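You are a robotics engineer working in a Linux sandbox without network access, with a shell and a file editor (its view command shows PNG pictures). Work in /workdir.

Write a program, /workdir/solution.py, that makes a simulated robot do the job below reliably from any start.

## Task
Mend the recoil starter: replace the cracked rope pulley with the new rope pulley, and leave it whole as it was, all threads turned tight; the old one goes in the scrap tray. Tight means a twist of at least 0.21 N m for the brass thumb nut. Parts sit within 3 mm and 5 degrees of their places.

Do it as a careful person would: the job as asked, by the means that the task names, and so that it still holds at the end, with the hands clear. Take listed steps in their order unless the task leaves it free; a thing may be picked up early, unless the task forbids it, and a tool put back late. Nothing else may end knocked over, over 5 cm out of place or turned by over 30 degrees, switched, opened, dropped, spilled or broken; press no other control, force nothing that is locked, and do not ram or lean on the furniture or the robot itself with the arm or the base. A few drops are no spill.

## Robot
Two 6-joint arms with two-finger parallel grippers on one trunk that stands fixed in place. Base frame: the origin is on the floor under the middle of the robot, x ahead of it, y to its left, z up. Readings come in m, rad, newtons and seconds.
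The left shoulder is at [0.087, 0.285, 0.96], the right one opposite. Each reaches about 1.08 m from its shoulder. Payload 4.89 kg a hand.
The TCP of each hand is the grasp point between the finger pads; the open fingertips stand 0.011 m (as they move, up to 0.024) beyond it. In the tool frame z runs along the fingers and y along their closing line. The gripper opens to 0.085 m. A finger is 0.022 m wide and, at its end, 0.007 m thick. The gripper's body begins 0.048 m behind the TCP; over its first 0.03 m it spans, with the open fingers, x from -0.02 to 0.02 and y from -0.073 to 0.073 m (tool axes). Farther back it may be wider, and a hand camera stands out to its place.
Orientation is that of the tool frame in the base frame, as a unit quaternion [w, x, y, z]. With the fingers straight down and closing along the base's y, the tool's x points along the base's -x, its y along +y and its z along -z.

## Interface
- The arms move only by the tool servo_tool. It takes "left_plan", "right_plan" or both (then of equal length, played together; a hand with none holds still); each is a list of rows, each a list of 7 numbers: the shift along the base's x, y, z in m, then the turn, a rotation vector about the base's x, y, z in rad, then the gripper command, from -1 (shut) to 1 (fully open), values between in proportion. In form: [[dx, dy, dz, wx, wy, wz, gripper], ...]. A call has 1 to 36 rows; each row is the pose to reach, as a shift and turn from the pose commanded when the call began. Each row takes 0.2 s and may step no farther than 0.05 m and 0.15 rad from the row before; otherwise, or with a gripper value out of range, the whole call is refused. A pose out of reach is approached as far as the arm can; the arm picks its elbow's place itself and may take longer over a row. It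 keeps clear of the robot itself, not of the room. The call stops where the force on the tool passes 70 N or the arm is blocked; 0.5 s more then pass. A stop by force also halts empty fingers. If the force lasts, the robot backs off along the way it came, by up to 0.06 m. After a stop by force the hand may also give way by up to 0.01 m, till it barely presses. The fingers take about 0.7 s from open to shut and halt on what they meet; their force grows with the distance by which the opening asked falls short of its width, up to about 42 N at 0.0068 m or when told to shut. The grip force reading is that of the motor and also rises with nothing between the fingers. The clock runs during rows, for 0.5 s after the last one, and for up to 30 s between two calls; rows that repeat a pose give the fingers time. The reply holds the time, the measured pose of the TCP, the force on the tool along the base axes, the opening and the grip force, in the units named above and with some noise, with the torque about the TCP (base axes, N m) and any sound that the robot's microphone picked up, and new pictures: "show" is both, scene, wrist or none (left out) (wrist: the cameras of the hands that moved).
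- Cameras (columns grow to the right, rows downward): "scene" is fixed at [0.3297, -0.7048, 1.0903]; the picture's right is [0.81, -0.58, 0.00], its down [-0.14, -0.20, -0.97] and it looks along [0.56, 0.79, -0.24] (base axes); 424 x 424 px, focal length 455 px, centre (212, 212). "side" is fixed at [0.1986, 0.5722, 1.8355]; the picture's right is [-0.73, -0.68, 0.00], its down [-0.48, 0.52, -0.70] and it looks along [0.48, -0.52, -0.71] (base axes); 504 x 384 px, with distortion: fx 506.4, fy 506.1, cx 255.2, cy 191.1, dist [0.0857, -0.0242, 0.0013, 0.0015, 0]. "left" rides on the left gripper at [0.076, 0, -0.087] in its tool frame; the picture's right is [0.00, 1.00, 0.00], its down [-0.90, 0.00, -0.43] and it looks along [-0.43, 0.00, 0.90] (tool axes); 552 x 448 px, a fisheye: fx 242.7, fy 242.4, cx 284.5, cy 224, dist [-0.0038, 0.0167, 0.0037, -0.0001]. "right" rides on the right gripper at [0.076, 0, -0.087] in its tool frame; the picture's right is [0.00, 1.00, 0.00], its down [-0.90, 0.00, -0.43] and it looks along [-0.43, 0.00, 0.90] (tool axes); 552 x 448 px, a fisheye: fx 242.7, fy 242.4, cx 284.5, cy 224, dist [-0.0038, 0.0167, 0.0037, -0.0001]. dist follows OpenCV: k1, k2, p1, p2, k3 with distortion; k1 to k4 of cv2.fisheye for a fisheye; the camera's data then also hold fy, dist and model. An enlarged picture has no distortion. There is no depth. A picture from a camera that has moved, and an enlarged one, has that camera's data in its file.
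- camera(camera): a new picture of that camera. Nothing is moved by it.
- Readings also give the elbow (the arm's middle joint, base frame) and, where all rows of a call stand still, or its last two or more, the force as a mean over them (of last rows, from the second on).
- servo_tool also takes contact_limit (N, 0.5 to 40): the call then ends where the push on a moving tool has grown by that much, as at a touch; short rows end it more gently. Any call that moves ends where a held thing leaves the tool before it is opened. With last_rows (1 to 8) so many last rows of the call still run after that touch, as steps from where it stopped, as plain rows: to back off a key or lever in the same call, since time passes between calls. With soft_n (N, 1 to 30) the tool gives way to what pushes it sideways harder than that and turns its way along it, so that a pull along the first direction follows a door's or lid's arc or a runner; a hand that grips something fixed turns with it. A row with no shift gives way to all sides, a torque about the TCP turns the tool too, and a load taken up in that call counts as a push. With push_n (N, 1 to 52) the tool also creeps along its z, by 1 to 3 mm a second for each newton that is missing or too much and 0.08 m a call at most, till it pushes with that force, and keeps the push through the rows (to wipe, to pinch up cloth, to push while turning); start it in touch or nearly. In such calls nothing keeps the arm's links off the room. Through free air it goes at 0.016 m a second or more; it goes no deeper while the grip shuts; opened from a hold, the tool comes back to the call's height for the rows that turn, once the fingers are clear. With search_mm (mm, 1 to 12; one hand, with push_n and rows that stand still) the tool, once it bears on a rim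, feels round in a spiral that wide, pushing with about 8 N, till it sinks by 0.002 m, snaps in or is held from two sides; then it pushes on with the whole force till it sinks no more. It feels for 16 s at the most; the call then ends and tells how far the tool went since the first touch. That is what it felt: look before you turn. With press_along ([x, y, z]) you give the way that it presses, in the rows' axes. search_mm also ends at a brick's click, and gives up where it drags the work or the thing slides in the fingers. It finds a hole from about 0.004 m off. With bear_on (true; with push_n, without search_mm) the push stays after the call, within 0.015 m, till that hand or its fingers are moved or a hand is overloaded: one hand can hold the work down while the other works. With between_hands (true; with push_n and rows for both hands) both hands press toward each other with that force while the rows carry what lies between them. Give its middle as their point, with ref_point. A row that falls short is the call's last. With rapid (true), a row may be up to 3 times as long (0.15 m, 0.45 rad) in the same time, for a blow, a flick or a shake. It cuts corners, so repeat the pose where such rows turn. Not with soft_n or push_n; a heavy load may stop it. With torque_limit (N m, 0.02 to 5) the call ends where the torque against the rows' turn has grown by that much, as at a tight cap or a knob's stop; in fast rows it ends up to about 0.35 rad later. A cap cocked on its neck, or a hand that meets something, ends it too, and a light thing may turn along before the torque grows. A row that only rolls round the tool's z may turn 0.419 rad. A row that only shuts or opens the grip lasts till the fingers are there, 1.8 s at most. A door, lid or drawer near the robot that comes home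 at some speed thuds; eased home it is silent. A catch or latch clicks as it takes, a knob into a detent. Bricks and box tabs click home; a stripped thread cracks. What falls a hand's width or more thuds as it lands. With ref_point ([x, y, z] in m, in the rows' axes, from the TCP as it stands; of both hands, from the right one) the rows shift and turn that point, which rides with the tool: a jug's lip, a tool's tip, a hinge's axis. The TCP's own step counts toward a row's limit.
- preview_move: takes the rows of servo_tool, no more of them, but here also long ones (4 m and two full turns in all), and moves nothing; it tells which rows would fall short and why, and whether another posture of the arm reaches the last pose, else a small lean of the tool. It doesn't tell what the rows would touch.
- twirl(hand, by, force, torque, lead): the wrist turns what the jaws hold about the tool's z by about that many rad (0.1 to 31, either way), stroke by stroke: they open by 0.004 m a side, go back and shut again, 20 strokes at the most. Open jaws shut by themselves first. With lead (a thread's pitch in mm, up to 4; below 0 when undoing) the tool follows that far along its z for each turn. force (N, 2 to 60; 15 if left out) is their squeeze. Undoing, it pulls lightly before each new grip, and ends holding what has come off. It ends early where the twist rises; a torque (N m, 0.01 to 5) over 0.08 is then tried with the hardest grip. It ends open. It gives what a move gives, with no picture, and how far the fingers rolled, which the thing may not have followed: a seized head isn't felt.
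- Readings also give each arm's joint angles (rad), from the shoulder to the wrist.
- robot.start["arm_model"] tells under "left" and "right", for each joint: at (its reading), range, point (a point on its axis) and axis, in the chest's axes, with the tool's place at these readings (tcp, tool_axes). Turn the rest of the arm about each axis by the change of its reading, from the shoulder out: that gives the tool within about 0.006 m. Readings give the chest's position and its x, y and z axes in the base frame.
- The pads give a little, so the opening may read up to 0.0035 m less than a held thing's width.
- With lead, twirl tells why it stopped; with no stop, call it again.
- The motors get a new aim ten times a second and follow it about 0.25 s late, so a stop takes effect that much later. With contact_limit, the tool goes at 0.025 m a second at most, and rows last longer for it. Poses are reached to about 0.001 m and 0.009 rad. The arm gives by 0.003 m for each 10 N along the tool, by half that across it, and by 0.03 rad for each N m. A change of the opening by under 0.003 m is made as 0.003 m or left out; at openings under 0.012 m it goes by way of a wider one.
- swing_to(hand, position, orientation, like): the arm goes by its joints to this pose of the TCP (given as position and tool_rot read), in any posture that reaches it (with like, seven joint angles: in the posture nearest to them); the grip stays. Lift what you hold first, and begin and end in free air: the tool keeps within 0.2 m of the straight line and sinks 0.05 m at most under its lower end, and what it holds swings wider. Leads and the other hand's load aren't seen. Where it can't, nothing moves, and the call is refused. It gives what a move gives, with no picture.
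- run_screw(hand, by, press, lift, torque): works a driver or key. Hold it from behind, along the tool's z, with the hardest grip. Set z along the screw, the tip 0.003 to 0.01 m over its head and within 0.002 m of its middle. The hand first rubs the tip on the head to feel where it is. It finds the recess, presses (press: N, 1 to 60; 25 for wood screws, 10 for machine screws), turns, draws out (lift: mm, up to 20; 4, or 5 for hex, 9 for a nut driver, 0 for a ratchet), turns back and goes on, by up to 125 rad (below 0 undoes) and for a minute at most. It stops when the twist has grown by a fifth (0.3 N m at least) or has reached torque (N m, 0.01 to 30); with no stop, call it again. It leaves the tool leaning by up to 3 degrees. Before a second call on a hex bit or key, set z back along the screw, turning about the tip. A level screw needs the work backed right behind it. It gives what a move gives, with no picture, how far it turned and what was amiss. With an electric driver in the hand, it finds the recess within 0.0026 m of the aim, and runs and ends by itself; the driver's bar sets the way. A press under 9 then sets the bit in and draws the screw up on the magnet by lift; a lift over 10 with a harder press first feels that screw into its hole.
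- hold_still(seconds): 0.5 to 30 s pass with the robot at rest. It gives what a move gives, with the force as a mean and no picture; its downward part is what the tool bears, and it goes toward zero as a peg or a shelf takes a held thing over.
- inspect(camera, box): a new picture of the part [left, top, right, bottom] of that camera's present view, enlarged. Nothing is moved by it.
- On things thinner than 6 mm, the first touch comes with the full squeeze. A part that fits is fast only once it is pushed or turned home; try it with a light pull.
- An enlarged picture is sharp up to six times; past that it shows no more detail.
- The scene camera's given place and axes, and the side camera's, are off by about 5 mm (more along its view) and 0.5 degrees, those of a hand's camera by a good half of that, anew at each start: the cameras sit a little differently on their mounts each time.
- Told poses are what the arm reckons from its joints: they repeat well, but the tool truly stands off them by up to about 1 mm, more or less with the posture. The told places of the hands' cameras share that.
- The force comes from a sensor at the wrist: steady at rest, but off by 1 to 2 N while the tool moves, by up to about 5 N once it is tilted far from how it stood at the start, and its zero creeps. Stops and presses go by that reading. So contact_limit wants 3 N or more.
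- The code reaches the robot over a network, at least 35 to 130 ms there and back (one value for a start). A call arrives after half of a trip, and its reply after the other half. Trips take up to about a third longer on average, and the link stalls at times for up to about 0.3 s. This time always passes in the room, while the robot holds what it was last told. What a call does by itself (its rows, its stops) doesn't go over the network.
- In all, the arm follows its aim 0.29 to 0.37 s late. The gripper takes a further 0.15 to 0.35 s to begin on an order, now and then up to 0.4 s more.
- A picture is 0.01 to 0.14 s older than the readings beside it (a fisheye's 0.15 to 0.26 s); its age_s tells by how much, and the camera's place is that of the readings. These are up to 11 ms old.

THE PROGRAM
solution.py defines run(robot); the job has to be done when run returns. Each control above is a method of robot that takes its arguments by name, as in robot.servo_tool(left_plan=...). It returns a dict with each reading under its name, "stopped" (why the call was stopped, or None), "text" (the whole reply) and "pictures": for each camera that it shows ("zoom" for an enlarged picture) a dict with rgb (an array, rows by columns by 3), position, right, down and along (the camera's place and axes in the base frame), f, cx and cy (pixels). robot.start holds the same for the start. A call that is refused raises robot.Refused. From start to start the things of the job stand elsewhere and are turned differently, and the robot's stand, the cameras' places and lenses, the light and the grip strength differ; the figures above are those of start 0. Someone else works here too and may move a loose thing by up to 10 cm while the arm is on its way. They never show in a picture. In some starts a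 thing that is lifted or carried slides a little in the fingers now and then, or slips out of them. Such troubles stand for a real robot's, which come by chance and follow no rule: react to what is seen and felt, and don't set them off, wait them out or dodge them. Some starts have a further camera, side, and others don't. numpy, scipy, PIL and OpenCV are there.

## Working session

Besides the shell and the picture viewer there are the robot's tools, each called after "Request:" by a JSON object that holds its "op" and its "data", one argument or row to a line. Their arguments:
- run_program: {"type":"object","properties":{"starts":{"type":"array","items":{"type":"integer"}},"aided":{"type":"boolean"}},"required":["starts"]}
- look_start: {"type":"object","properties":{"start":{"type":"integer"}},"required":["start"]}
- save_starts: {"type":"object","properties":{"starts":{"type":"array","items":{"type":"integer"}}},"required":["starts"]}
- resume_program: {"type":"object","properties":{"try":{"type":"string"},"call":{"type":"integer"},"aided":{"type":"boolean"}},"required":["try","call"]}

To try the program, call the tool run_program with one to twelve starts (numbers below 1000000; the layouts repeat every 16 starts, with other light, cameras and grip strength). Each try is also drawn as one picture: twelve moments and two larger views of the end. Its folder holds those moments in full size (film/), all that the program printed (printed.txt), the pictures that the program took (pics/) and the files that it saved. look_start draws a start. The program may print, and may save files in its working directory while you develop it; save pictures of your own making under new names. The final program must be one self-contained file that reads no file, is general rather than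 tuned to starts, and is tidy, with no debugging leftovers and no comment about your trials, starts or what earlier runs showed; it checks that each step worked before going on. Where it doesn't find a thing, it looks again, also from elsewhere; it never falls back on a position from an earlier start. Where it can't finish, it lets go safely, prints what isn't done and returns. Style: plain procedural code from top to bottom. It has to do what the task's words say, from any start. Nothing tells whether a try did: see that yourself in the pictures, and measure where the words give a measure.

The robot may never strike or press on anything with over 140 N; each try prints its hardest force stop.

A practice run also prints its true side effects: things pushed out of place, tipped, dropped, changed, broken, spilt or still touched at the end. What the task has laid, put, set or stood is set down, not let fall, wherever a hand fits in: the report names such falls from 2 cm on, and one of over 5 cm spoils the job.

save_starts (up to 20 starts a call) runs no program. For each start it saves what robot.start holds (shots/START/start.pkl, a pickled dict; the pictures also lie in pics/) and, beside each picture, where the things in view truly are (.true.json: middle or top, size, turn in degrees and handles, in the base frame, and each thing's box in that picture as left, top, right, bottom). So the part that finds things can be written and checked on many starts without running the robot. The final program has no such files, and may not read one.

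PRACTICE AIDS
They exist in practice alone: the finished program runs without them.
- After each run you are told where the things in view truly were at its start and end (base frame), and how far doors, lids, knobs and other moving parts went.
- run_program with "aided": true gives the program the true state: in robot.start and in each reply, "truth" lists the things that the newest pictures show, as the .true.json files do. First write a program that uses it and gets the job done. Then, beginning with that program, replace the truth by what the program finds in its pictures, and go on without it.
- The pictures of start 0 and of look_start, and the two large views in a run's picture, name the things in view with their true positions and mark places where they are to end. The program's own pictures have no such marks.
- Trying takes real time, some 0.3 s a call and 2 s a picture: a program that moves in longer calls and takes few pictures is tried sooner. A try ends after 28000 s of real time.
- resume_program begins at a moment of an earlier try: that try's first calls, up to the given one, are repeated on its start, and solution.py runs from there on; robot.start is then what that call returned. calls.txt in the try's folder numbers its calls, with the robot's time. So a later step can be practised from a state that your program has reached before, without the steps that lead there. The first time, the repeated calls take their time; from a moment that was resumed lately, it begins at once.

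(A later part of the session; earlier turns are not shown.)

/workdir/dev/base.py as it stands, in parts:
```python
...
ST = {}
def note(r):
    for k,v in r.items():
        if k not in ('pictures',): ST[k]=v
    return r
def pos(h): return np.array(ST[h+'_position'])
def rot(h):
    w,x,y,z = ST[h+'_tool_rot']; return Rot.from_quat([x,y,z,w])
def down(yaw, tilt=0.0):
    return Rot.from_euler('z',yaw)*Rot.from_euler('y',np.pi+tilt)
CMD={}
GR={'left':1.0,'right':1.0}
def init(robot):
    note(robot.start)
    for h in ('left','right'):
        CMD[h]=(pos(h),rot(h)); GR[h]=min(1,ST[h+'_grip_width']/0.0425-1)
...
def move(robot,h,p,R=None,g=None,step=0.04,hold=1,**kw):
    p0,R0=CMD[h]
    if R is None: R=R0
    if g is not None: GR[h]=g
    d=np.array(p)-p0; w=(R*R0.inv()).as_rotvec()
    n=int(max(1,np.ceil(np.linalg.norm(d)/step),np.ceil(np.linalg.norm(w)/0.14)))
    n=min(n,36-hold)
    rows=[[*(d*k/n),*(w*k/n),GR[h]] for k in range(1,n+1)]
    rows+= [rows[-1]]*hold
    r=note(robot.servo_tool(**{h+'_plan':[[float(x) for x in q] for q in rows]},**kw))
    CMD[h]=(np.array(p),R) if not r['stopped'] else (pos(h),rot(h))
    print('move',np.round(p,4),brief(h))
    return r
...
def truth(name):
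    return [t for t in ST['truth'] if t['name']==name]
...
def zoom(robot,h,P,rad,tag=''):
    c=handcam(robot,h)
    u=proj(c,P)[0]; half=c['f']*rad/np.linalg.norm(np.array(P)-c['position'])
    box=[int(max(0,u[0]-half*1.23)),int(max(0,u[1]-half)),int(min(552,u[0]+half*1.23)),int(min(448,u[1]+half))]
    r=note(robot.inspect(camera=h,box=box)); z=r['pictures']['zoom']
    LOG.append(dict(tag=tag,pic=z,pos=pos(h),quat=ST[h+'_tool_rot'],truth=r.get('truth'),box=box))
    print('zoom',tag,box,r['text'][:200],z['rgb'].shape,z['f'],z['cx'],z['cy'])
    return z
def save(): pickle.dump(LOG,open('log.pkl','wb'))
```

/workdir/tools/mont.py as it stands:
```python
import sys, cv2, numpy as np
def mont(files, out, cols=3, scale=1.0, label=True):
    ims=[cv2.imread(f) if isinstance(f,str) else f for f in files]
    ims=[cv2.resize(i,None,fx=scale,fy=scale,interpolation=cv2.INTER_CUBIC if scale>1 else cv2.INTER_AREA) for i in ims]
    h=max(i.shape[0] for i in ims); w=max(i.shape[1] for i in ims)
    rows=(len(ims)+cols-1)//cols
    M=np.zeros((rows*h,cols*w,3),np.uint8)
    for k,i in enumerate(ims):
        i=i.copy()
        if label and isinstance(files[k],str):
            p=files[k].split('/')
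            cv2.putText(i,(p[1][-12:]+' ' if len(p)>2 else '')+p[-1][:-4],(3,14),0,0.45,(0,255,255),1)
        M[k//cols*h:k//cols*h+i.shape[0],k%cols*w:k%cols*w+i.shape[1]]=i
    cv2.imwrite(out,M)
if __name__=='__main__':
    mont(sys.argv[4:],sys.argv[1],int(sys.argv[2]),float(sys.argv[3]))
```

Request:
{"op": "run_program", "data": {
  "starts": [0],
  "aided": true
}}

```text
start 0: the program ran to its end; ended at 39 s after 24 calls; force stops 0; side effects: none; picture: runs/003_start0/film.png
truly, at the start (base frame, m): new rope pulley middle [0.928, -0.298, 0.766], turned -67.0 degrees; pawl middle [0.864, 0.126, 0.802], turned 28.0 degrees; pawl middle [0.846, 0.154, 0.802], turned -152.0 degrees; friction plate middle [0.855, 0.14, 0.816], turned -90.0 degrees; brass thumb nut middle [0.855, 0.14, 0.83], turned -90.0 degrees; cracked rope pulley middle [0.855, 0.14, 0.786], turned -90.0 degrees; scrap top [0.806, -0.07, 0.75], turned 59.0 degrees; scrap tray middle [0.806, -0.07, 0.759], turned 59.0 degrees; starter housing middle [0.855, 0.14, 0.789], turned -90.0 degrees
truly, at the end (base frame, m): new rope pulley middle [0.928, -0.298, 0.766], turned -67.0 degrees; pawl middle [0.864, 0.126, 0.802], turned 28.0 degrees; friction plate middle [0.855, 0.14, 0.816], turned -90.0 degrees; brass thumb nut middle [0.855, 0.14, 0.83], turned -90.0 degrees; cracked rope pulley middle [0.855, 0.14, 0.786], turned -90.0 degrees; scrap top [0.806, -0.07, 0.75], turned 59.0 degrees; washing tub middle [1.02, -0.565, 0.79], turned 180.0 degrees; beige work shorts middle [1.035, -0.563, 0.777], its own corners (two of the hem, then the upper outer ends) [[1.046, -0.514, 0.745], [0.928, -0.519, 0.745], [0.914, -0.628, 0.747], [1.064, -0.654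, 0.747]], the middle of its top edge [0.959, -0.583, 0.745], 18% lying open; starter board middle [0.855, -0.06, 0.743], turned -90.0 degrees; scrap tray middle [0.806, -0.07, 0.759], turned 59.0 degrees; recoil starter leaflet middle [1.138, 0.017, 0.873], turned -80.0 degrees; starter housing middle [0.855, 0.14, 0.789], turned -90.0 degrees
1, 0.2] T=[-0.03, 0.06, 0.0] w=0.0851 gf=0.0 stop=None
[0.178, 0.948, 0.0, 0.792, 1.738, 1.571, 1.747]
zoom st90 [164, 112, 401, 305] 1.97 times; it has an f, cx and cy of its own (552, 552, 3) 478.8 281.5 315.7
zoom st90z [227, 170, 338, 261] 4.80 times; it has an f, cx and cy of its own (552, 552, 3) 1165.4 286.2 319.2
move [0.855 0.14  0.9  ] t=11.1 p=[0.8548, 0.1415, 0.9003] yaw=165.52 F=[0.5, 0.6, -0.6] T=[-0.09, 0.07, 0.0] w=0.0851 gf=0.1 stop=None
[0.176, 0.948, 0.0, 0.792, 1.738, 1.567, 3.065]
zoom st180 [167, 112, 403, 305] 1.98 times; it has an f, cx and cy of its own (552, 552, 3) 481.4 274.4 315.9
zoom st180z [230, 171, 341, 261] 4.81 times; it has an f, cx and cy of its own (552, 552, 3) 1166.6 270.7 316.5
move [0.855 0.14  0.9  ] t=15.4 p=[0.8548, 0.1415, 0.9003] yaw=40.39 F=[0.0, 0.0, 0.6] T=[0.0, 0.01, 0.01] w=0.0851 gf=0.0 stop=None
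move [0.855 0.14  0.9  ] t=20.1 p=[0.855, 0.1416, 0.9002] yaw=-94.78 F=[0.1, 0.0, 0.1] T=[-0.01, 0.02, 0.0] w=0.0851 gf=0.1 stop=None
[0.176, 0.946, 0.0, 0.798, 1.747, 1.571, -1.477]
zoom st-90 [166, 115, 402, 307] 1.99 times; it has an f, cx and cy of its own (552, 552, 3) 483.6 277.2 309.5
zoom st-90z [229, 173, 339, 263] 4.86 times; it has an f, cx and cy of its own (552, 552, 3) 1178.4 278.3 306.8
move [0.6 0.4 1. ] t=23.7 p=[0.5997, 0.4012, 0.9999] yaw=-4.93 F=[0.8, 0.2, 0.4] T=[-0.03, 0.11, 0.01] w=0.0851 gf=0.0 stop=None
move [ 0.928 -0.298  0.95 ] t=26.6 p=[0.9281, -0.2979, 0.9499] yaw=0.00 F=[-0.2, -0.1, -0.2] T=[0.01, -0.03, -0.01] w=0.0851 gf=0.0 stop=None
move [ 0.928 -0.298  0.85 ] t=28.6 p=[0.928, -0.2979, 0.8499] yaw=0.00 F=[0.5, -0.8, -0.7] T=[0.11, 0.07, 0.01] w=0.0851 gf=0.0 stop=None
zoom np0 [170, 127, 398, 312] 2.11 times; it has an f, cx and cy of its own (552, 552, 3) 511.8 277.2 288.0
zoom np0z [228, 178, 340, 269] 4.78 times; it has an f, cx and cy of its own (552, 552, 3) 1160.3 278.2 278.2
move [ 0.928 -0.298  0.85 ] t=32.5 p=[0.9281, -0.298, 0.85] yaw=89.84 F=[-0.2, -0.3, 0.2] T=[0.04, -0.01, 0.01] w=0.0851 gf=0.1 stop=None
zoom np90 [170, 127, 398, 312] 2.11 times; it has an f, cx and cy of its own (552, 552, 3) 511.8 277.2 288.0
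zoom np90z [228, 178, 340, 269] 4.78 times; it has an f, cx and cy of its own (552, 552, 3) 1160.3 278.2 278.2
move [ 0.928 -0.374  0.85 ] t=38.5 p=[0.9282, -0.3738, 0.85] yaw=-90.08 F=[-0.1, 0.0, -1.1] T=[0.01, -0.01, 0.0] w=0.0851 gf=0.1 stop=None
zoom nptop [158, 14, 409, 217] 1.45 times; it has an f, cx and cy of its own (552, 552, 3) 351.0 278.6 512.6
```

```bash
cd /workdir; ls runs; R=$(ls -d runs/* | tail -1); ls $R $R/pics; cut -c1-2500 $R/printed.txt
```

```text
002_start0
003_start0
runs/003_start0:
calls.txt
film
film.png
log.pkl
pics
printed.txt
solution.py

runs/003_start0/pics:
000_left.json
000_left.png
000_right.json
000_right.png
000_scene.json
000_scene.png
000_side.json
000_side.png
001_left.json
001_left.png
002_left.json
002_left.png
003_zoom.json
003_zoom.png
004_zoom.json
004_zoom.png
005_left.json
005_left.png
007_zoom.json
007_zoom.png
008_zoom.json
008_zoom.png
009_left.json
009_left.png
010_zoom.json
010_zoom.png
011_zoom.json
011_zoom.png
014_left.json
014_left.png
015_zoom.json
015_zoom.png
016_zoom.json
016_zoom.png
020_right.json
020_right.png
021_zoom.json
021_zoom.png
022_zoom.json
022_zoom.png
024_right.json
024_right.png
025_zoom.json
025_zoom.png
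026_zoom.json
026_zoom.png
027_right.json
027_right.png
029_zoom.json
029_zoom.png
dict_keys(['stopped', 'text', 'time_s', 'left_position', 'left_tool_rot', 'left_force', 'left_ft_torque', 'left_grip_width', 'left_gripper_force', 'left_joint angles', 'left_elbow', 'right_position', 'right_tool_rot', 'right_force', 'right_ft_torque', 'right_grip_width', 'right_gripper_force', 'right_joint angles', 'right_elbow', 'chest position', 'chest axes', 'truth', 'pictures', 'arm_model'])
{'left': {'at': [-0.19862, 0.19879, 0.0, 1.70746, 1.90677, 1.57045, -0.20001], 'range': [[-2.96706, 2.96706], [-1.65806, 1.95477], [0.0, 0.0], [0.03491, 2.86234], [-1.15192, 4.76475], [-2.96706, 2.96706], [-3.05433, 3.05433]], 'point': [[0.06, 0.42, 0.0], [0.0872, 0.2847, 0.0], [0.0872, 0.2847, 0.0], [0.1437, 0.4297, 0.4166], [0.5066, 0.5027, 0.2876], [0.5316, 0.3782, 0.2876], [0.6297, 0.3979, 0.1876]], 'axis': [[0.0, 0.0, -1.0], [-0.1973, 0.9803, 0.0], [0.0, 0.0, 0.0], [-0.1973, 0.9803, 0.0], [0.1973, -0.9803, 0.0], [0.9803, 0.1973, 0.0005], [-0.0006, 0.0002, 1.0]], 'slides': [False, False, False, False, False, False, False], 'tcp': [0.6298, 0.3979, 0.0456], 'tool_axes': [[-1.0, 0.0015, -0.0006], [0.0015, 1.0, -0.0002], [0.0006, -0.0002, -1.0]]}, 'right': {'at': [0.0761, 0.08954, 0.0, 1.74707, 1.83626, 1.5708, 0.07645], 'range': [[-2.96706, 2.96706], [-1.65806, 1.95477], [0.0, 0.0], [0.03491, 2.86234], [-1.15192, 4.76475], [-2.96706, 2.96706], [-3.05433, 3.05433]], 'point': [[0.06, -0.42, 0.0], [0.0495, -0.2824, 0.0], [0.0495, -0.2824, 0.0], [0.0974, -0.4101, 0.4233], [0.4745, -0.3814, 0.3203], [0.4648, -0.2547, 0.3203], [0.5645, -0.2471, 0.2203]], 'axis': [[0.0, 0.0, 1.0], [-0.076, 0.9971, 0.0], [0.0, 0.0, 0.0], [-0.076, 0.9971, 0.0], [0.076, -0.9971, 0.0], [-0.9971, -0.076, 0.0003], [-0.0003, 0.0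, -1.0]], 'slides': [False, False, False, False, False, False, False], 'tcp': [0.5645, -0.2471, 0.0782], 'tool_axes': [[-1.0, 0.0004, 0.0003], [0.0004, 1.0, 0.0], [-0.0003, 0.0, -1.0]]}}
move [0.855 0.14  0.9  ] t=2.7 p=[0.8542, 0.1405, 0.9] yaw=-0.11 F=[-0.1, 0.4, 0.4] T=[-0.06, -0.01, 0.0] w=0.0851 gf=0.1 stop=None
time_s: 2.7
left_position: [0.8542, 0.1405, 0.9]
left_tool_rot: [0.0, 0.001, 1.0, 0.0]
left_force: [-0.1, 0.4, 0.4]
left_ft_torque: [-0.06, -0.01, 0.0]
left_grip_width: 0.0851
left_gripper_force: 0.1
left_joint angles: [0.178, 0.948, 0.0, 0.794, 1.74, 1.571, 0.176]
left_elbow: [0.398, 0.352, 1.2077]
right_position: [0.5643, -0.2473, 1.0383]
right_tool_rot: [0.0, 0.001, 1.0, 0.0]
right_force: [-0.1, 0.3, -0.5]
right_ft_torque: [-0.04, -0.02, 0.0]
right_grip_width: 0.0851
right_gripper_force: 0.0
right_joint angles: [0.075, 0.089, 0.0, 1.747, 1.836, 1.571, 0.077]
right_elbow: [0.097, -0.4098, 1.3829]
left joints allow a turn about the tool's z of: [3.142, -2.793]
chest position: [-0.0001, -0.0, 0.96]
chest axes: [[1.0, -0.0001, 0.0], [0.0001, 1.0, -0.0001], [0.0, 0.0001, 1.0]]
move [0.855 0.14  0.9  ] t=4.3 p=[0.8542, 0.1407, 0.9002] yaw=-0.11 F=[0.2, 0.5, 0.3] T=[-0.08, 0.03, 0.0] w=0.0851 gf=0.1 stop=None
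[0.178, 0.946, 0.0, 0.794, 1.742, 1.571, 0.176]
zoom st0 [165, 114, 401, 306] 1.99 times; it has an f, cx and cy of its own (552, 552, 3) 482.7 280.0 312.1
zoom st0z [228, 172, 339, 262] 4.81 times; it has an f, cx and cy of its own (552, 552, 3) 1166.6 281.0 311.7
move [0.855 0.14  0.9  ] t=8.2 p=[0.8542, 0.1407, 0.9002] yaw=89.92 F=[0.3, 0.1, 0.2] T=[-0.03, 0.06, 0.0] w=0.0851 gf=0.0 stop=None
[0.178, 0.948, 0.0, 0.792, 1.738, 1.571, 1.747]
zoom st90 [164, 112, 401, 305] 1.97 times; it has an f, cx and cy of its own (552, 552, 3) 478.8 281.5 315.7
zoom st90z [227, 170, 338, 261] 4.80 times; it has an f, cx and cy of its own (552, 552, 3) 1165.4 286.2 319.2
move [0.855 0.14  0.9  ] t=11.1 p=[0.8548, 0.1415, 0.9003] yaw=165.52 F=[0.5, 0.6, -0.6] T=[-0.09, 0.07, 0.0] w=0.0851 gf=0.1 stop=None
[0.176, 0.948, 0.0, 0.792, 1.738, 1.567, 3.065]
zoom st180 [167, 112, 403, 305] 1.98 times; it has an f, cx and cy of its own (552, 552, 3) 481.4 274.4 315.9
zoom st180z [230, 171, 341, 261] 4.81 times; it has an f, cx and cy of its own (552, 552, 3) 1166.6 270.7 316.5
move [0.855 0.14  0.9  ] t=15.4 p=[0.8548, 0.1415, 0.9003] yaw=40.39 F=[0.0, 0.0, 0.6] T=[0.0, 0.01, 0.01] w=0.0851 gf=0.0 stop=None
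move [0.855 0.14  0.9  ] t=20.1 p=[0.855, 0.1416, 0.9002] yaw=-94.78 F=[0.1, 0.0, 0.1] T=[-0.01, 0.02, 0.0] w=0.0851 gf=0.1 stop=None
[0.176, 0.946, 0.0, 0.798, 1.747, 1.571, -1.477]
zoom st-90 [166, 115, 402, 307] 1.99 times; it has an f, cx and cy of its own (552, 552, 3) 483.6 277.2 309.5
zoom st-90z [229, 173, 339, 263] 4.86 times; it has an f, cx and cy of its own (552, 552, 3) 1178.4 278.3 306.8
move [0.6 0.4 1. ] t=23.7 p=[0.5997, 0.4012, 0.9999] yaw=-4.93 F=[0.8, 0.2, 0.4] T=[-0.03, 0.11, 0.01] w=0.0851 gf=0.0 stop=None
move [ 0.928 -0.298  0.95 ] t=26.6 p=[0.9281, -0.2979, 0.9499] yaw=0.00 F=[-0.2, -0.1, -0.2] T=[0.01, -0.03, -0.01] w=0.0851 gf=0.0 stop=None
move [ 0.928 -0.298  0.85 ] t=28.6 p=[0.928, -0.2979, 0.8499] yaw=0.00 F=[0.5, -0.8, -0.7] T=[0.11, 0.07, 0.01] w=0.0851 gf=0.0 stop=None
zoom np0 [170, 127, 398, 312] 2.11 times; it has an f, cx and cy of its own (552, 552, 3) 511.8 277.2 288.0
zoom np0z [228, 178, 340, 269] 4.78 times; it has an f, cx and cy of its own (552, 552, 3) 1160.3 278.2 278.2
move [ 0.928 -0.298  0.85 ] t=32.5 p=[0.9281, -0.298, 0.85] yaw=89.84 F=[-0.2, -0.3, 0.2] T=[0.04, -0.01, 0.01] w=0.0851 gf=0.1 stop=None
zoom np90 [170, 127, 398, 312] 2.11 times; it has an f, cx and cy of its own (552, 552, 3) 511.8 277.2 288.0
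zoom np90z [228, 178, 340, 269] 4.78 times; it has an f, cx and cy of its own (552, 552, 3) 1160.3 278.2 278.2
move [ 0.928 -0.374  0.85 ] t=38.5 p=[0.9282, -0.3738, 0.85] yaw=-90.08 F=[-0.1, 0.0, -1.1] T=[0.01, -0.01, 0.0] w=0.0851 gf=0.1 stop=None
zoom nptop [158, 14, 409, 217] 1.45 times; it has an f, cx and cy of its own (552, 552, 3) 351.0 278.6 512.6
```

```bash
cd /workdir; R=runs/003_start0/pics; python3 tools/mont.py tmp/a.png 3 1 $R/002_left.png $R/00[3478]_zoom.png $R/011_zoom.png;  python3 tools/mont.py tmp/b.png 3 1 $R/020_right.png $R/02[12569]_zoom.png
```

```text
(no output)
```

View /workdir/tmp/a.png

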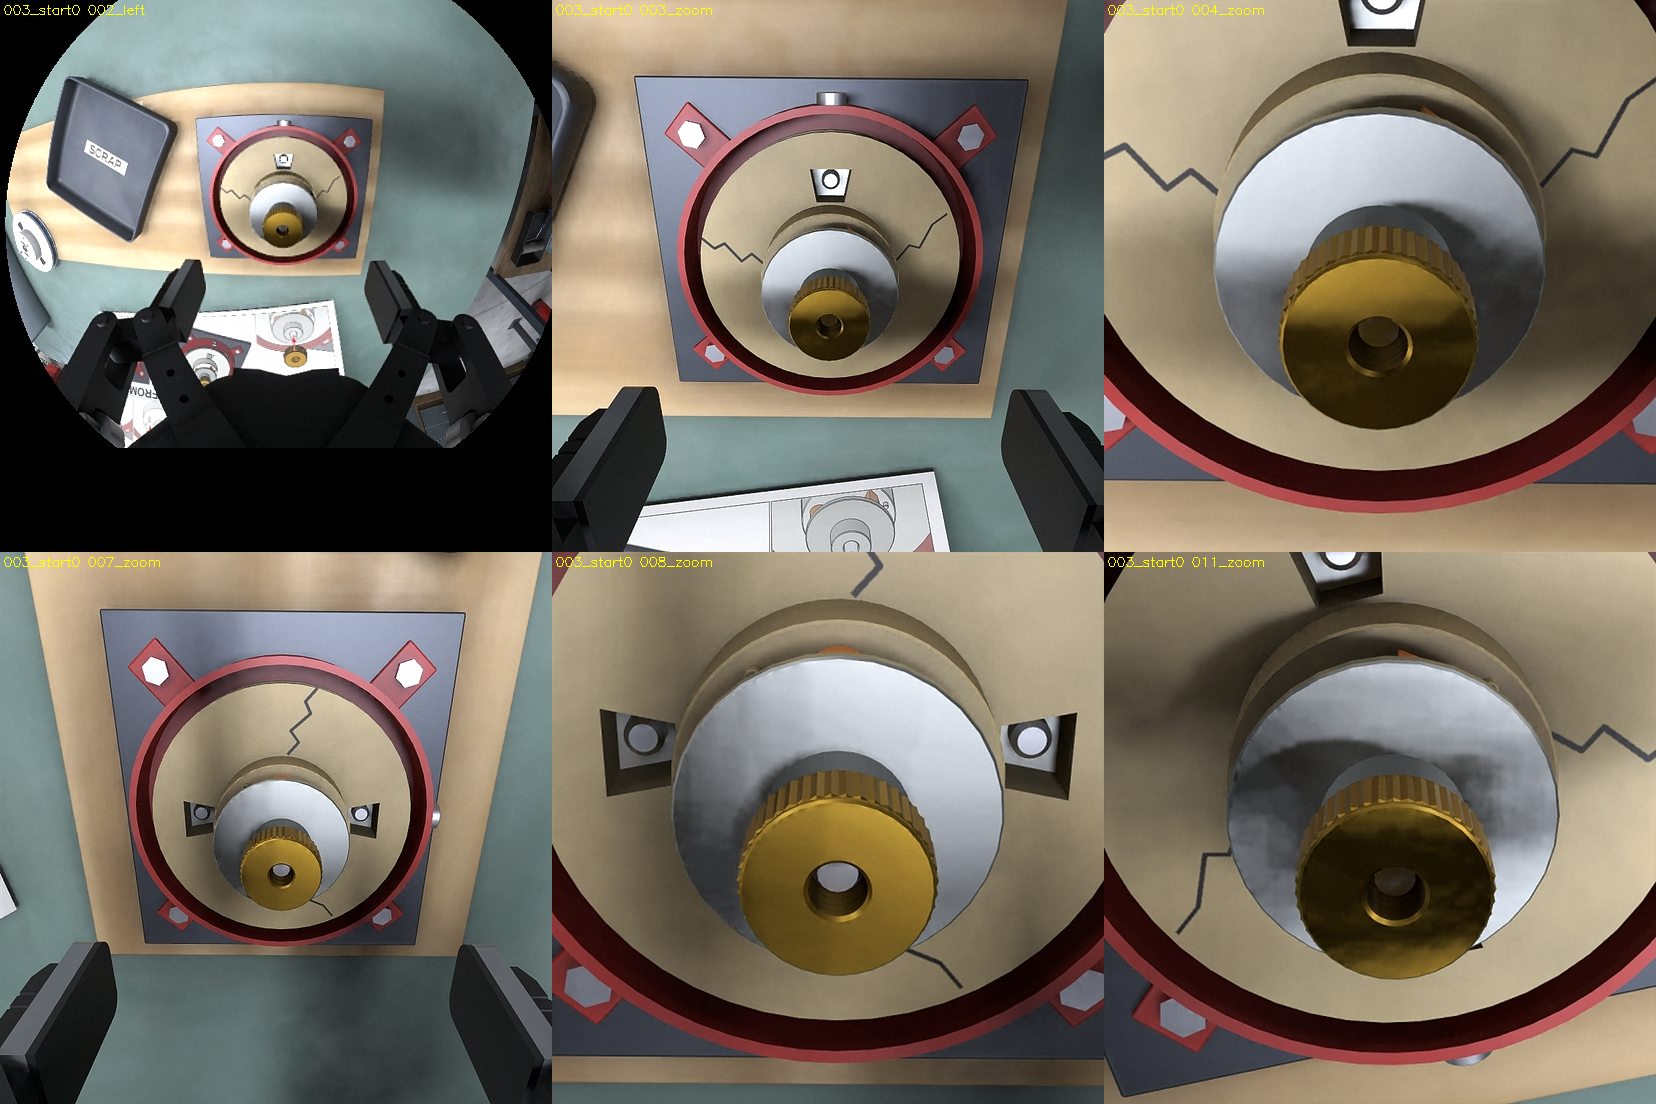

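View /workdir/tmp/b.png

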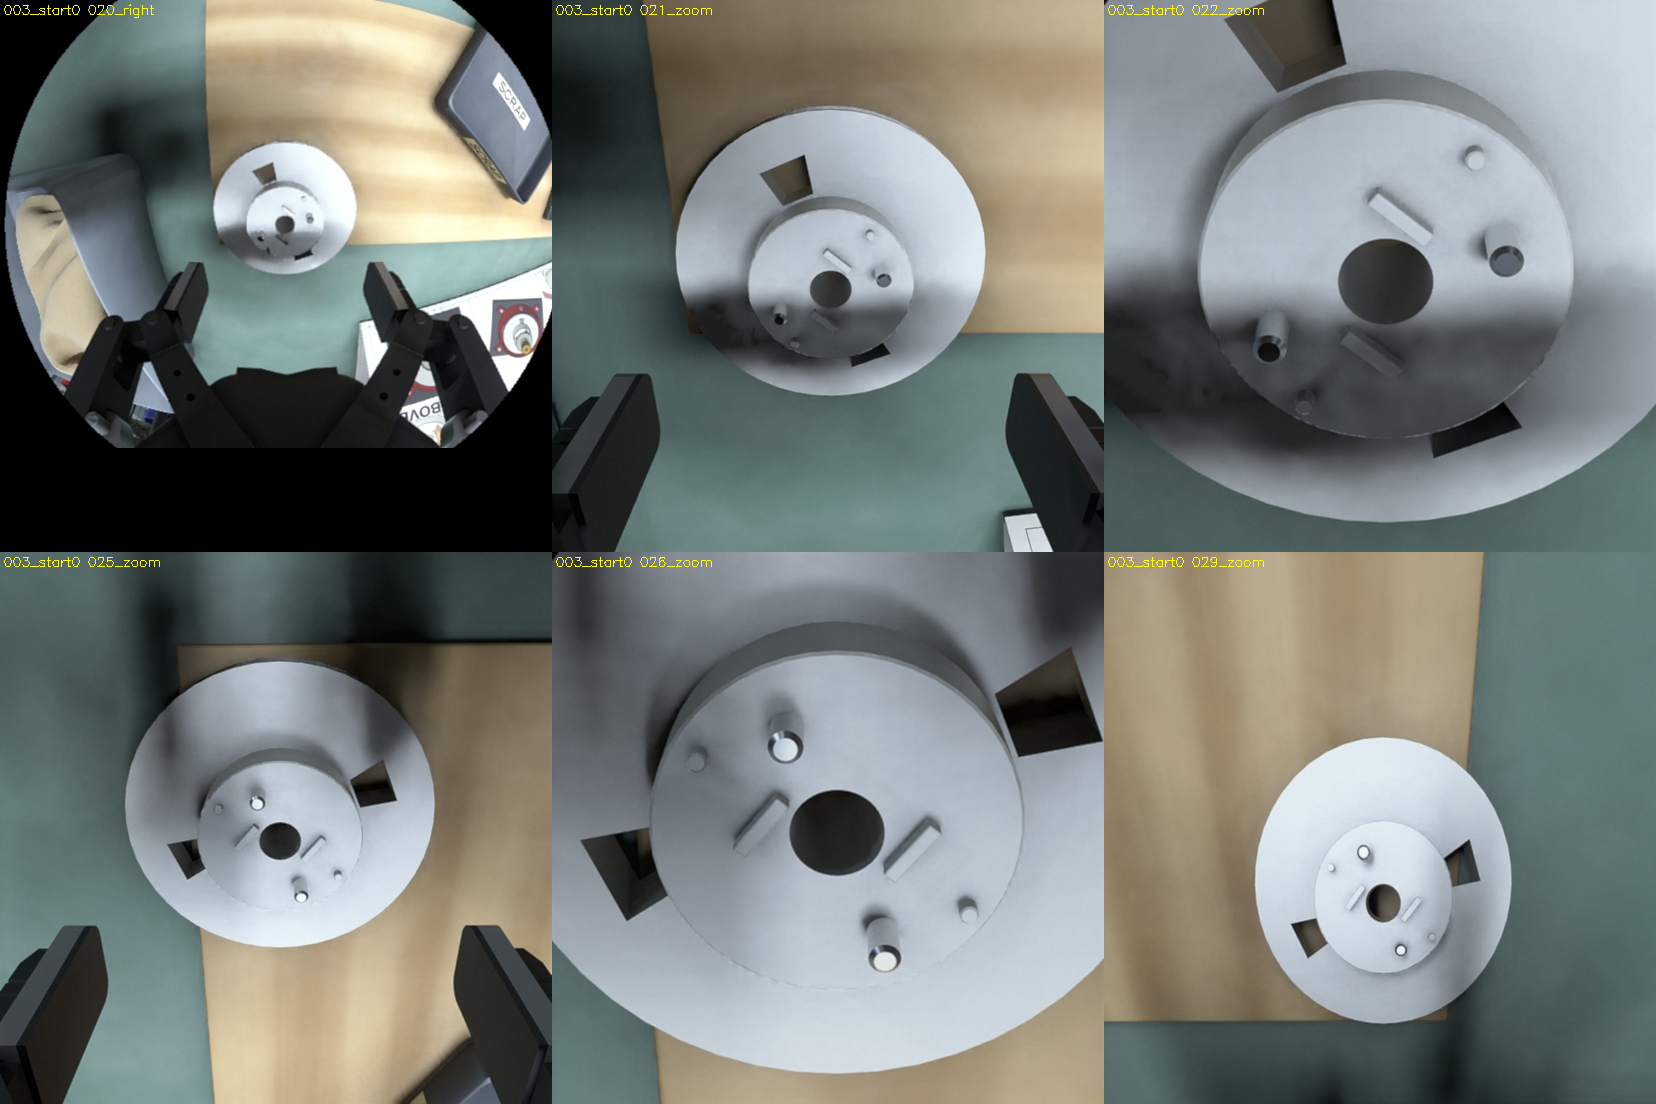

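```bash
cd /workdir; python3 - <<'EOF'
s=open('dev/base.py').read()
s=s.replace("    p0,R0=CMD[h]\n    if R is None: R=R0\n","    p0,R0=pos(h),rot(h)\n    if R is None: R=CMD[h][1]\n")
s+='''
def goto(robot,h,p,R=None,**kw):
    r=move(robot,h,p,R,**kw)
    if not r['stopped'] and (np.linalg.norm(pos(h)-p)>0.0003 or (rot(h)*CMD[h][1].inv()).magnitude()>0.004): r=move(robot,h,p,R)
    return r
def tip(w): return 0.011+np.sqrt(0.0575**2-(w/2-0.0055)**2)-0.044
def short(r): return ' | '.join(l for l in r['text'].split('\\n') if not l.startswith(('right_','chest','left_elbow')))
def tr(*names):
    for t in ST.get('truth',[]):
        if any(n in t['name'] for n in names): print('   ',{k:v for k,v in t.items() if k not in('box',)})
'''
open('dev/base.py','w').write(s)
EOF
cat > dev/e2.py <<'EOF'
def run(robot):
    init(robot)
    c=np.array(truth('brass thumb nut')[0]['centre'])
    h='left'
    goto(robot,h,[c[0],c[1],0.90],down(0),g=0.1)
    goto(robot,h,[c[0],c[1],0.8255+tip(0.028)],down(0))
    zoom(robot,h,[c[0],c[1],0.83],0.04,'nut')
    for k in range(3):
        r=note(robot.twirl(hand=h,by=-12.0,force=30,torque=1.0,lead=-1.25)); print(short(r))
        zoom(robot,h,[c[0],c[1],0.83],0.04,'nut'); tr('nut','plate')
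        if ST['left_grip_width']<0.03: break
    save()
EOF
cat dev/base.py dev/e2.py > solution.py
```

```text
(no output)
```

Request:
{"op": "run_program", "data": {
  "starts": [0],
  "aided": true
}}

```text
start 0: the program ran to its end; ended at 197 s after 11 calls; force stops 0; side effects: none; picture: runs/004_start0/film.png
truly, at the start (base frame, m): new rope pulley middle [0.928, -0.298, 0.766], turned -67.0 degrees; pawl middle [0.864, 0.126, 0.802], turned 28.0 degrees; pawl middle [0.846, 0.154, 0.802], turned -152.0 degrees; friction plate middle [0.855, 0.14, 0.816], turned -90.0 degrees; brass thumb nut middle [0.855, 0.14, 0.83], turned -90.0 degrees; cracked rope pulley middle [0.855, 0.14, 0.786], turned -90.0 degrees; scrap top [0.806, -0.07, 0.75], turned 59.0 degrees; scrap tray middle [0.806, -0.07, 0.759], turned 59.0 degrees; starter housing middle [0.855, 0.14, 0.789], turned -90.0 degrees
truly, at the end (base frame, m): new rope pulley middle [0.928, -0.298, 0.766], turned -67.0 degrees; pawl middle [0.864, 0.126, 0.802], turned 28.0 degrees; pawl middle [0.846, 0.154, 0.802], turned -152.0 degrees; friction plate middle [0.855, 0.14, 0.816], turned -90.0 degrees; brass thumb nut middle [0.855, 0.14, 0.838], turned 170.0 degrees; cracked rope pulley middle [0.855, 0.14, 0.786], turned -90.0 degrees; scrap top [0.806, -0.07, 0.75], turned 59.0 degrees; starter housing middle [0.855, 0.14, 0.789], turned -90.0 degrees; starter board middle [0.855, -0.06, 0.743], turned -90.0 degrees; scrap tray middle [0.806, -0.07, 0.759], turned 59.0 degrees; recoil starter leaflet middle [1.138, 0.017, 0.873], turned -80.0 degrees
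[0.5, -0.7, 1.1] T=[0.09, 0.08, 0.01] w=0.0474 gf=0.1 stop=None
zoom nut [193, 192, 376, 340] 2.64 times; it has an f, cx and cy of its own (552, 552, 3) 640.4 275.8 145.3
time_s: 75.6 | left_position: [0.855, 0.1391, 0.8531] | left_tool_rot: [-0.005, 0.284, 0.959, -0.001] | left_force: [0.0, -0.2, 1.0] | left_mean force: [-0.16, -0.31, 0.89] | left_ft_torque: [0.03, 0.0, 0.01] | left_grip_width: 0.0419 | left_gripper_force: 0.1 | left_joint angles: [0.18, 0.99, 0.0, 0.834, 1.813, 1.569, -0.396] | fingers rolled: -12.008 | strokes: 6
zoom nut [196, 189, 375, 334] 2.73 times; it has an f, cx and cy of its own (552, 552, 3) 662.0 272.4 156.3
    {'name': 'friction plate', 'centre': [0.855, 0.14, 0.816], 'size': [0.054, 0.054, 0.014], 'yaw': -90.0, 'tilt': 0, 'foot_top_z': [0.809, 0.823]}
    {'name': 'brass thumb nut', 'centre': [0.855, 0.14, 0.833], 'size': [0.028, 0.028, 0.015], 'yaw': -123.0, 'tilt': 0, 'foot_top_z': [0.825, 0.84]}
time_s: 131.7 | left_position: [0.8552, 0.1388, 0.8553] | left_tool_rot: [0.003, 0.841, -0.542, -0.001] | left_force: [0.3, 0.2, 0.6] | left_mean force: [0.37, 0.05, 0.46] | left_ft_torque: [-0.03, 0.05, 0.01] | left_grip_width: 0.0419 | left_gripper_force: 0.1 | left_joint angles: [0.18, 0.983, 0.0, 0.84, 1.82, 1.567, 2.176] | fingers rolled: -12.008 | strokes: 5
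zoom nut [196, 190, 371, 333] 2.80 times; it has an f, cx and cy of its own (552, 552, 3) 679.3 279.2 153.8
    {'name': 'friction plate', 'centre': [0.855, 0.14, 0.816], 'size': [0.054, 0.054, 0.014], 'yaw': -90.0, 'tilt': 0, 'foot_top_z': [0.809, 0.823]}
    {'name': 'brass thumb nut', 'centre': [0.855, 0.14, 0.835], 'size': [0.028, 0.028, 0.015], 'yaw': -156.0, 'tilt': 0, 'foot_top_z': [0.828, 0.843]}
time_s: 196.4 | left_position: [0.8549, 0.1394, 0.8588] | left_tool_rot: [-0.002, -0.653, 0.758, -0.008] | left_force: [0.2, -0.3, 0.8] | left_mean force: [0.12, -0.33, 0.59] | left_ft_torque: [0.05, 0.04, 0.01] | left_grip_width: 0.0419 | left_gripper_force: 0.0 | left_joint angles: [0.176, 0.969, 0.0, 0.862, 1.841, 1.557, 1.599] | fingers rolled: -12.008 | strokes: 5
zoom nut [199, 188, 370, 328] 2.89 times; it has an f, cx and cy of its own (552, 552, 3) 701.4 275.8 162.7
    {'name': 'friction plate', 'centre': [0.855, 0.14, 0.816], 'size': [0.054, 0.054, 0.014], 'yaw': -90.0, 'tilt': 0, 'foot_top_z': [0.809, 0.823]}
    {'name': 'brass thumb nut', 'centre': [0.855, 0.14, 0.838], 'size': [0.028, 0.028, 0.015], 'yaw': 170.0, 'tilt': 0, 'foot_top_z': [0.83, 0.845]}
```

```bash
cd /workdir; R=$(ls -d runs/* | tail -1); ls $R/pics | grep png; cut -c1-2500 $R/printed.txt; cat $R/calls.txt
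```

```text
000_left.png
000_right.png
000_scene.png
000_side.png
006_zoom.png
009_zoom.png
012_zoom.png
015_zoom.png
move [0.855 0.14  0.9  ] t=2.7 p=[0.8542, 0.1403, 0.9006] yaw=-0.11 F=[0.0, 0.9, 0.1] T=[-0.12, 0.01, -0.01] w=0.0474 gf=0.1 stop=None
move [0.855 0.14  0.9  ] t=3.9 p=[0.8551, 0.1395, 0.8994] yaw=-0.11 F=[-0.3, 0.2, 0.5] T=[-0.03, -0.03, 0.01] w=0.0474 gf=0.1 stop=None
move [0.855  0.14   0.8494] t=5.2 p=[0.8553, 0.1406, 0.8495] yaw=0.46 F=[0.2, -0.2, 1.0] T=[0.02, 0.04, 0.02] w=0.0474 gf=0.0 stop=None
move [0.855  0.14   0.8494] t=6.3 p=[0.8548, 0.1397, 0.8496] yaw=-0.11 F=[0.5, -0.7, 1.1] T=[0.09, 0.08, 0.01] w=0.0474 gf=0.1 stop=None
zoom nut [193, 192, 376, 340] 2.64 times; it has an f, cx and cy of its own (552, 552, 3) 640.4 275.8 145.3
time_s: 75.6 | left_position: [0.855, 0.1391, 0.8531] | left_tool_rot: [-0.005, 0.284, 0.959, -0.001] | left_force: [0.0, -0.2, 1.0] | left_mean force: [-0.16, -0.31, 0.89] | left_ft_torque: [0.03, 0.0, 0.01] | left_grip_width: 0.0419 | left_gripper_force: 0.1 | left_joint angles: [0.18, 0.99, 0.0, 0.834, 1.813, 1.569, -0.396] | fingers rolled: -12.008 | strokes: 6
zoom nut [196, 189, 375, 334] 2.73 times; it has an f, cx and cy of its own (552, 552, 3) 662.0 272.4 156.3
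    {'name': 'friction plate', 'centre': [0.855, 0.14, 0.816], 'size': [0.054, 0.054, 0.014], 'yaw': -90.0, 'tilt': 0, 'foot_top_z': [0.809, 0.823]}
    {'name': 'brass thumb nut', 'centre': [0.855, 0.14, 0.833], 'size': [0.028, 0.028, 0.015], 'yaw': -123.0, 'tilt': 0, 'foot_top_z': [0.825, 0.84]}
time_s: 131.7 | left_position: [0.8552, 0.1388, 0.8553] | left_tool_rot: [0.003, 0.841, -0.542, -0.001] | left_force: [0.3, 0.2, 0.6] | left_mean force: [0.37, 0.05, 0.46] | left_ft_torque: [-0.03, 0.05, 0.01] | left_grip_width: 0.0419 | left_gripper_force: 0.1 | left_joint angles: [0.18, 0.983, 0.0, 0.84, 1.82, 1.567, 2.176] | fingers rolled: -12.008 | strokes: 5
zoom nut [196, 190, 371, 333] 2.80 times; it has an f, cx and cy of its own (552, 552, 3) 679.3 279.2 153.8
    {'name': 'friction plate', 'centre': [0.855, 0.14, 0.816], 'size': [0.054, 0.054, 0.014], 'yaw': -90.0, 'tilt': 0, 'foot_top_z': [0.809, 0.823]}
    {'name': 'brass thumb nut', 'centre': [0.855, 0.14, 0.835], 'size': [0.028, 0.028, 0.015], 'yaw': -156.0, 'tilt': 0, 'foot_top_z': [0.828, 0.843]}
time_s: 196.4 | left_position: [0.8549, 0.1394, 0.8588] | left_tool_rot: [-0.002, -0.653, 0.758, -0.008] | left_force: [0.2, -0.3, 0.8] | left_mean force: [0.12, -0.33, 0.59] | left_ft_torque: [0.05, 0.04, 0.01] | left_grip_width: 0.0419 | left_gripper_force: 0.0 | left_joint angles: [0.176, 0.969, 0.0, 0.862, 1.841, 1.557, 1.599] | fingers rolled: -12.008 | strokes: 5
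zoom nut [199, 188, 370, 328] 2.89 times; it has an f, cx and cy of its own (552, 552, 3) 701.4 275.8 162.7
    {'name': 'friction plate', 'centre': [0.855, 0.14, 0.816], 'size': [0.054, 0.054, 0.014], 'yaw': -90.0, 'tilt': 0, 'foot_top_z': [0.809, 0.823]}
    {'name': 'brass thumb nut', 'centre': [0.855, 0.14, 0.838], 'size': [0.028, 0.028, 0.015], 'yaw': 170.0, 'tilt': 0, 'foot_top_z': [0.83, 0.845]}
1 2.7 s servo_tool
2 3.9 s servo_tool
3 5.2 s servo_tool
4 6.3 s servo_tool
5 6.4 s inspect
6 75.6 s twirl
7 75.7 s inspect
8 131.7 s twirl
9 131.8 s inspect
10 196.4 s twirl
11 196.5 s inspect
```

```bash
cd /workdir; cat > dev/e3.py <<'EOF'
def run(robot):
    init(robot)
    robot.start['pictures']={'left':dict(f=242.7,fy=242.4,cx=284.5,cy=224.0,dist=[-0.0038, 0.0167, 0.0037, -0.0001],model='fisheye')}
    h='left'; c=np.array([0.855,0.14,0.83])
    for k in range(4):
        r=note(robot.twirl(hand=h,by=-6.0,force=30,torque=1.0,lead=-1.25)); print(short(r))
        zoom(robot,h,[c[0],c[1],0.83],0.04,'nut'); tr('nut','plate')
        if ST['left_grip_width']<0.03: break
    GR[h]=0.022/0.0425-1
    CMD[h]=(pos(h),rot(h))
    move(robot,h,pos(h)+[0,0,0.03],step=0.01)
    zoom(robot,h,[c[0],c[1],0.84],0.04,'nutup'); tr('nut','plate')
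    r=robot.inspect(camera='scene',box=[145,160,225,240])
    save()
EOF
cat dev/base.py dev/e3.py > solution.py
```

```text
(no output)
```

Request:
{"op": "resume_program", "data": {
  "try": "runs/004_start0",
  "call": 11,
  "aided": true
}}

```text
start 0: the program ran to its end; ended at 373 s after 11 calls; force stops 0; side effects: none; picture: runs/005_start0/film.png
truly, at the start (base frame, m): new rope pulley middle [0.928, -0.298, 0.766], turned -67.0 degrees; pawl middle [0.864, 0.126, 0.802], turned 28.0 degrees; pawl middle [0.846, 0.154, 0.802], turned -152.0 degrees; friction plate middle [0.855, 0.14, 0.816], turned -90.0 degrees; brass thumb nut middle [0.855, 0.14, 0.83], turned -90.0 degrees; cracked rope pulley middle [0.855, 0.14, 0.786], turned -90.0 degrees; scrap top [0.806, -0.07, 0.75], turned 59.0 degrees; scrap tray middle [0.806, -0.07, 0.759], turned 59.0 degrees; starter housing middle [0.855, 0.14, 0.789], turned -90.0 degrees
truly, at the end (base frame, m): new rope pulley middle [0.928, -0.298, 0.766], turned -67.0 degrees; pawl middle [0.864, 0.126, 0.802], turned 28.0 degrees; pawl middle [0.845, 0.154, 0.802], turned -152.0 degrees; friction plate middle [0.855, 0.14, 0.816], turned -90.0 degrees; brass thumb nut middle [0.855, 0.14, 0.838], turned -71.0 degrees; cracked rope pulley middle [0.855, 0.14, 0.786], turned -90.0 degrees; scrap top [0.806, -0.07, 0.75], turned 59.0 degrees; starter housing middle [0.855, 0.14, 0.789], turned -90.0 degrees; starter board middle [0.855, -0.06, 0.743], turned -90.0 degrees; scrap tray middle [0.806, -0.07, 0.759], turned 59.0 degrees; recoil starter leaflet middle [1.138, 0.017, 0.873], turned -80.0 degrees
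n (552, 552, 3) 714.7 272.1 169.7
    {'name': 'friction plate', 'centre': [0.855, 0.14, 0.816], 'size': [0.054, 0.054, 0.014], 'yaw': -90.0, 'tilt': 0, 'foot_top_z': [0.809, 0.823]}
    {'name': 'brass thumb nut', 'centre': [0.855, 0.14, 0.838], 'size': [0.028, 0.028, 0.015], 'yaw': 55.0, 'tilt': 0, 'foot_top_z': [0.83, 0.845]}
time_s: 320.0 | left_position: [0.8548, 0.1394, 0.8636] | left_tool_rot: [0.001, -0.294, 0.956, -0.008] | left_force: [0.1, -0.4, 0.4] | left_mean force: [-0.18, -0.57, 0.32] | left_ft_torque: [0.05, 0.02, 0.02] | left_grip_width: 0.0413 | left_gripper_force: 0.0 | left_joint angles: [0.176, 0.967, 0.0, 0.853, 1.827, 1.557, 0.773] | fingers rolled: -6.004 | strokes: 6
zoom nut [202, 185, 369, 321] 2.99 times; it has an f, cx and cy of its own (552, 552, 3) 726.8 272.2 176.5
    {'name': 'friction plate', 'centre': [0.855, 0.14, 0.816], 'size': [0.054, 0.054, 0.014], 'yaw': -90.0, 'tilt': 0, 'foot_top_z': [0.809, 0.823]}
    {'name': 'brass thumb nut', 'centre': [0.855, 0.14, 0.838], 'size': [0.028, 0.028, 0.015], 'yaw': -73.0, 'tilt': 0, 'foot_top_z': [0.83, 0.845]}
time_s: 371.1 | left_position: [0.8548, 0.1393, 0.865] | left_tool_rot: [0.004, -0.155, 0.988, -0.008] | left_force: [-0.1, 0.9, 0.4] | left_mean force: [-0.02, 0.85, 0.25] | left_ft_torque: [-0.14, -0.01, 0.01] | left_grip_width: 0.0406 | left_gripper_force: 0.1 | left_joint angles: [0.176, 0.963, 0.0, 0.857, 1.833, 1.559, 0.487] | fingers rolled: -5.288 | strokes: 5 | stopped: it turns too hard, or the strokes slip, at about 0.60 N m
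zoom nut [203, 183, 369, 318] 3.02 times; it has an f, cx and cy of its own (552, 552, 3) 733.9 270.3 184.5
    {'name': 'friction plate', 'centre': [0.855, 0.14, 0.816], 'size': [0.054, 0.054, 0.014], 'yaw': -90.0, 'tilt': 0, 'foot_top_z': [0.809, 0.823]}
    {'name': 'brass thumb nut', 'centre': [0.855, 0.14, 0.838], 'size': [0.028, 0.028, 0.015], 'yaw': -71.0, 'tilt': 0, 'foot_top_z': [0.83, 0.845]}
move [0.8548 0.1393 0.895 ] t=372.9 p=[0.8548, 0.1395, 0.8949] yaw=17.83 F=[0.3, 0.3, 0.3] T=[-0.05, 0.06, 0.0] w=0.0221 gf=0.1 stop=None
zoom nutup [212, 175, 360, 295] 3.50 times; it has an f, cx and cy of its own (552, 552, 3) 850.4 269.9 233.1
    {'name': 'friction plate', 'centre': [0.855, 0.14, 0.816], 'size': [0.054, 0.054, 0.014], 'yaw': -90.0, 'tilt': 0, 'foot_top_z': [0.809, 0.823]}
    {'name': 'brass thumb nut', 'centre': [0.855, 0.14, 0.838], 'size': [0.028, 0.028, 0.015], 'yaw': -71.0, 'tilt': 0, 'foot_top_z': [0.83, 0.845]}
```

```bash
cd /workdir; R=$(ls -d runs/* | tail -1); ls $R/pics | grep png; cut -c1-2500 $R/printed.txt; cat $R/calls.txt
```

```text
016_zoom.png
019_zoom.png
022_zoom.png
025_zoom.png
028_zoom.png
030_zoom.png
031_zoom.png
time_s: 233.0 | left_position: [0.8547, 0.1397, 0.8607] | left_tool_rot: [0.002, -0.539, 0.842, -0.01] | left_force: [-0.4, -0.2, 1.0] | left_mean force: [-0.74, -0.1, 0.85] | left_ft_torque: [0.02, -0.05, 0.02] | left_grip_width: 0.0419 | left_gripper_force: 0.0 | left_joint angles: [0.176, 0.963, 0.0, 0.871, 1.85, 1.559, 1.316] | fingers rolled: -6.004 | strokes: 3
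zoom nut [200, 186, 370, 325] 2.92 times; it has an f, cx and cy of its own (552, 552, 3) 708.9 274.0 170.1
    {'name': 'friction plate', 'centre': [0.855, 0.14, 0.816], 'size': [0.054, 0.054, 0.014], 'yaw': -90.0, 'tilt': 0, 'foot_top_z': [0.809, 0.823]}
    {'name': 'brass thumb nut', 'centre': [0.855, 0.14, 0.838], 'size': [0.028, 0.028, 0.015], 'yaw': 154.0, 'tilt': 0, 'foot_top_z': [0.83, 0.845]}
time_s: 269.6 | left_position: [0.8542, 0.1388, 0.862] | left_tool_rot: [0.002, -0.408, 0.913, -0.01] | left_force: [0.6, 0.3, 0.3] | left_mean force: [0.63, 0.29, 0.15] | left_ft_torque: [-0.05, 0.08, 0.01] | left_grip_width: 0.0416 | left_gripper_force: 0.2 | left_joint angles: [0.176, 0.963, 0.0, 0.864, 1.841, 1.557, 1.018] | fingers rolled: -6.004 | strokes: 3
zoom nut [201, 187, 370, 324] 2.94 times; it has an f, cx and cy of its own (552, 552, 3) 714.7 272.1 169.7
    {'name': 'friction plate', 'centre': [0.855, 0.14, 0.816], 'size': [0.054, 0.054, 0.014], 'yaw': -90.0, 'tilt': 0, 'foot_top_z': [0.809, 0.823]}
    {'name': 'brass thumb nut', 'centre': [0.855, 0.14, 0.838], 'size': [0.028, 0.028, 0.015], 'yaw': 55.0, 'tilt': 0, 'foot_top_z': [0.83, 0.845]}
time_s: 320.0 | left_position: [0.8548, 0.1394, 0.8636] | left_tool_rot: [0.001, -0.294, 0.956, -0.008] | left_force: [0.1, -0.4, 0.4] | left_mean force: [-0.18, -0.57, 0.32] | left_ft_torque: [0.05, 0.02, 0.02] | left_grip_width: 0.0413 | left_gripper_force: 0.0 | left_joint angles: [0.176, 0.967, 0.0, 0.853, 1.827, 1.557, 0.773] | fingers rolled: -6.004 | strokes: 6
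zoom nut [202, 185, 369, 321] 2.99 times; it has an f, cx and cy of its own (552, 552, 3) 726.8 272.2 176.5
    {'name': 'friction plate', 'centre': [0.855, 0.14, 0.816], 'size': [0.054, 0.054, 0.014], 'yaw': -90.0, 'tilt': 0, 'foot_top_z': [0.809, 0.823]}
    {'name': 'brass thumb nut', 'centre': [0.855, 0.14, 0.838], 'size': [0.028, 0.028, 0.015], 'yaw': -73.0, 'tilt': 0, 'foot_top_z': [0.83, 0.845]}
time_s: 371.1 | left_position: [0.8548, 0.1393, 0.865] | left_tool_rot: [0.004, -0.155, 0.988, -0.008] | left_force: [-0.1, 0.9, 0.4] | left_mean force: [-0.02, 0.85, 0.25] | left_ft_torque: [-0.14, -0.01, 0.01] | left_grip_width: 0.0406 | left_gripper_force: 0.1 | left_joint angles: [0.176, 0.963, 0.0, 0.857, 1.833, 1.559, 0.487] | fingers rolled: -5.288 | strokes: 5 | stopped: it turns too hard, or the strokes slip, at about 0.60 N m
zoom nut [203, 183, 369, 318] 3.02 times; it has an f, cx and cy of its own (552, 552, 3) 733.9 270.3 184.5
    {'name': 'friction plate', 'centre': [0.855, 0.14, 0.816], 'size': [0.054, 0.054, 0.014], 'yaw': -90.0, 'tilt': 0, 'foot_top_z': [0.809, 0.823]}
    {'name': 'brass thumb nut', 'centre': [0.855, 0.14, 0.838], 'size': [0.028, 0.028, 0.015], 'yaw': -71.0, 'tilt': 0, 'foot_top_z': [0.83, 0.845]}
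move [0.8548 0.1393 0.895 ] t=372.9 p=[0.8548, 0.1395, 0.8949] yaw=17.83 F=[0.3, 0.3, 0.3] T=[-0.05, 0.06, 0.0] w=0.0221 gf=0.1 stop=None
zoom nutup [212, 175, 360, 295] 3.50 times; it has an f, cx and cy of its own (552, 552, 3) 850.4 269.9 233.1
    {'name': 'friction plate', 'centre': [0.855, 0.14, 0.816], 'size': [0.054, 0.054, 0.014], 'yaw': -90.0, 'tilt': 0, 'foot_top_z': [0.809, 0.823]}
    {'name': 'brass thumb nut', 'centre': [0.855, 0.14, 0.838], 'size': [0.028, 0.028, 0.015], 'yaw': -71.0, 'tilt': 0, 'foot_top_z': [0.83, 0.845]}
1 2.7 s servo_tool
2 3.9 s servo_tool
3 5.2 s servo_tool
4 6.3 s servo_tool
5 6.4 s inspect
6 75.6 s twirl
7 75.7 s inspect
8 131.7 s twirl
9 131.8 s inspect
10 196.4 s twirl
11 196.5 s inspect
12 233.0 s twirl
13 233.1 s inspect
14 269.6 s twirl
15 269.7 s inspect
16 320.0 s twirl
17 320.1 s inspect
18 371.1 s twirl
19 371.1 s inspect
20 372.9 s servo_tool
21 373.0 s inspect
22 373.0 s inspect
```

```bash
cd /workdir; R=runs/005_start0/pics; python3 tools/mont.py tmp/a.png 3 1 runs/004_start0/pics/006_zoom.png $R/016_zoom.png $R/022_zoom.png $R/028_zoom.png $R/030_zoom.png $R/031_zoom.png
```

```text
(no output)
```

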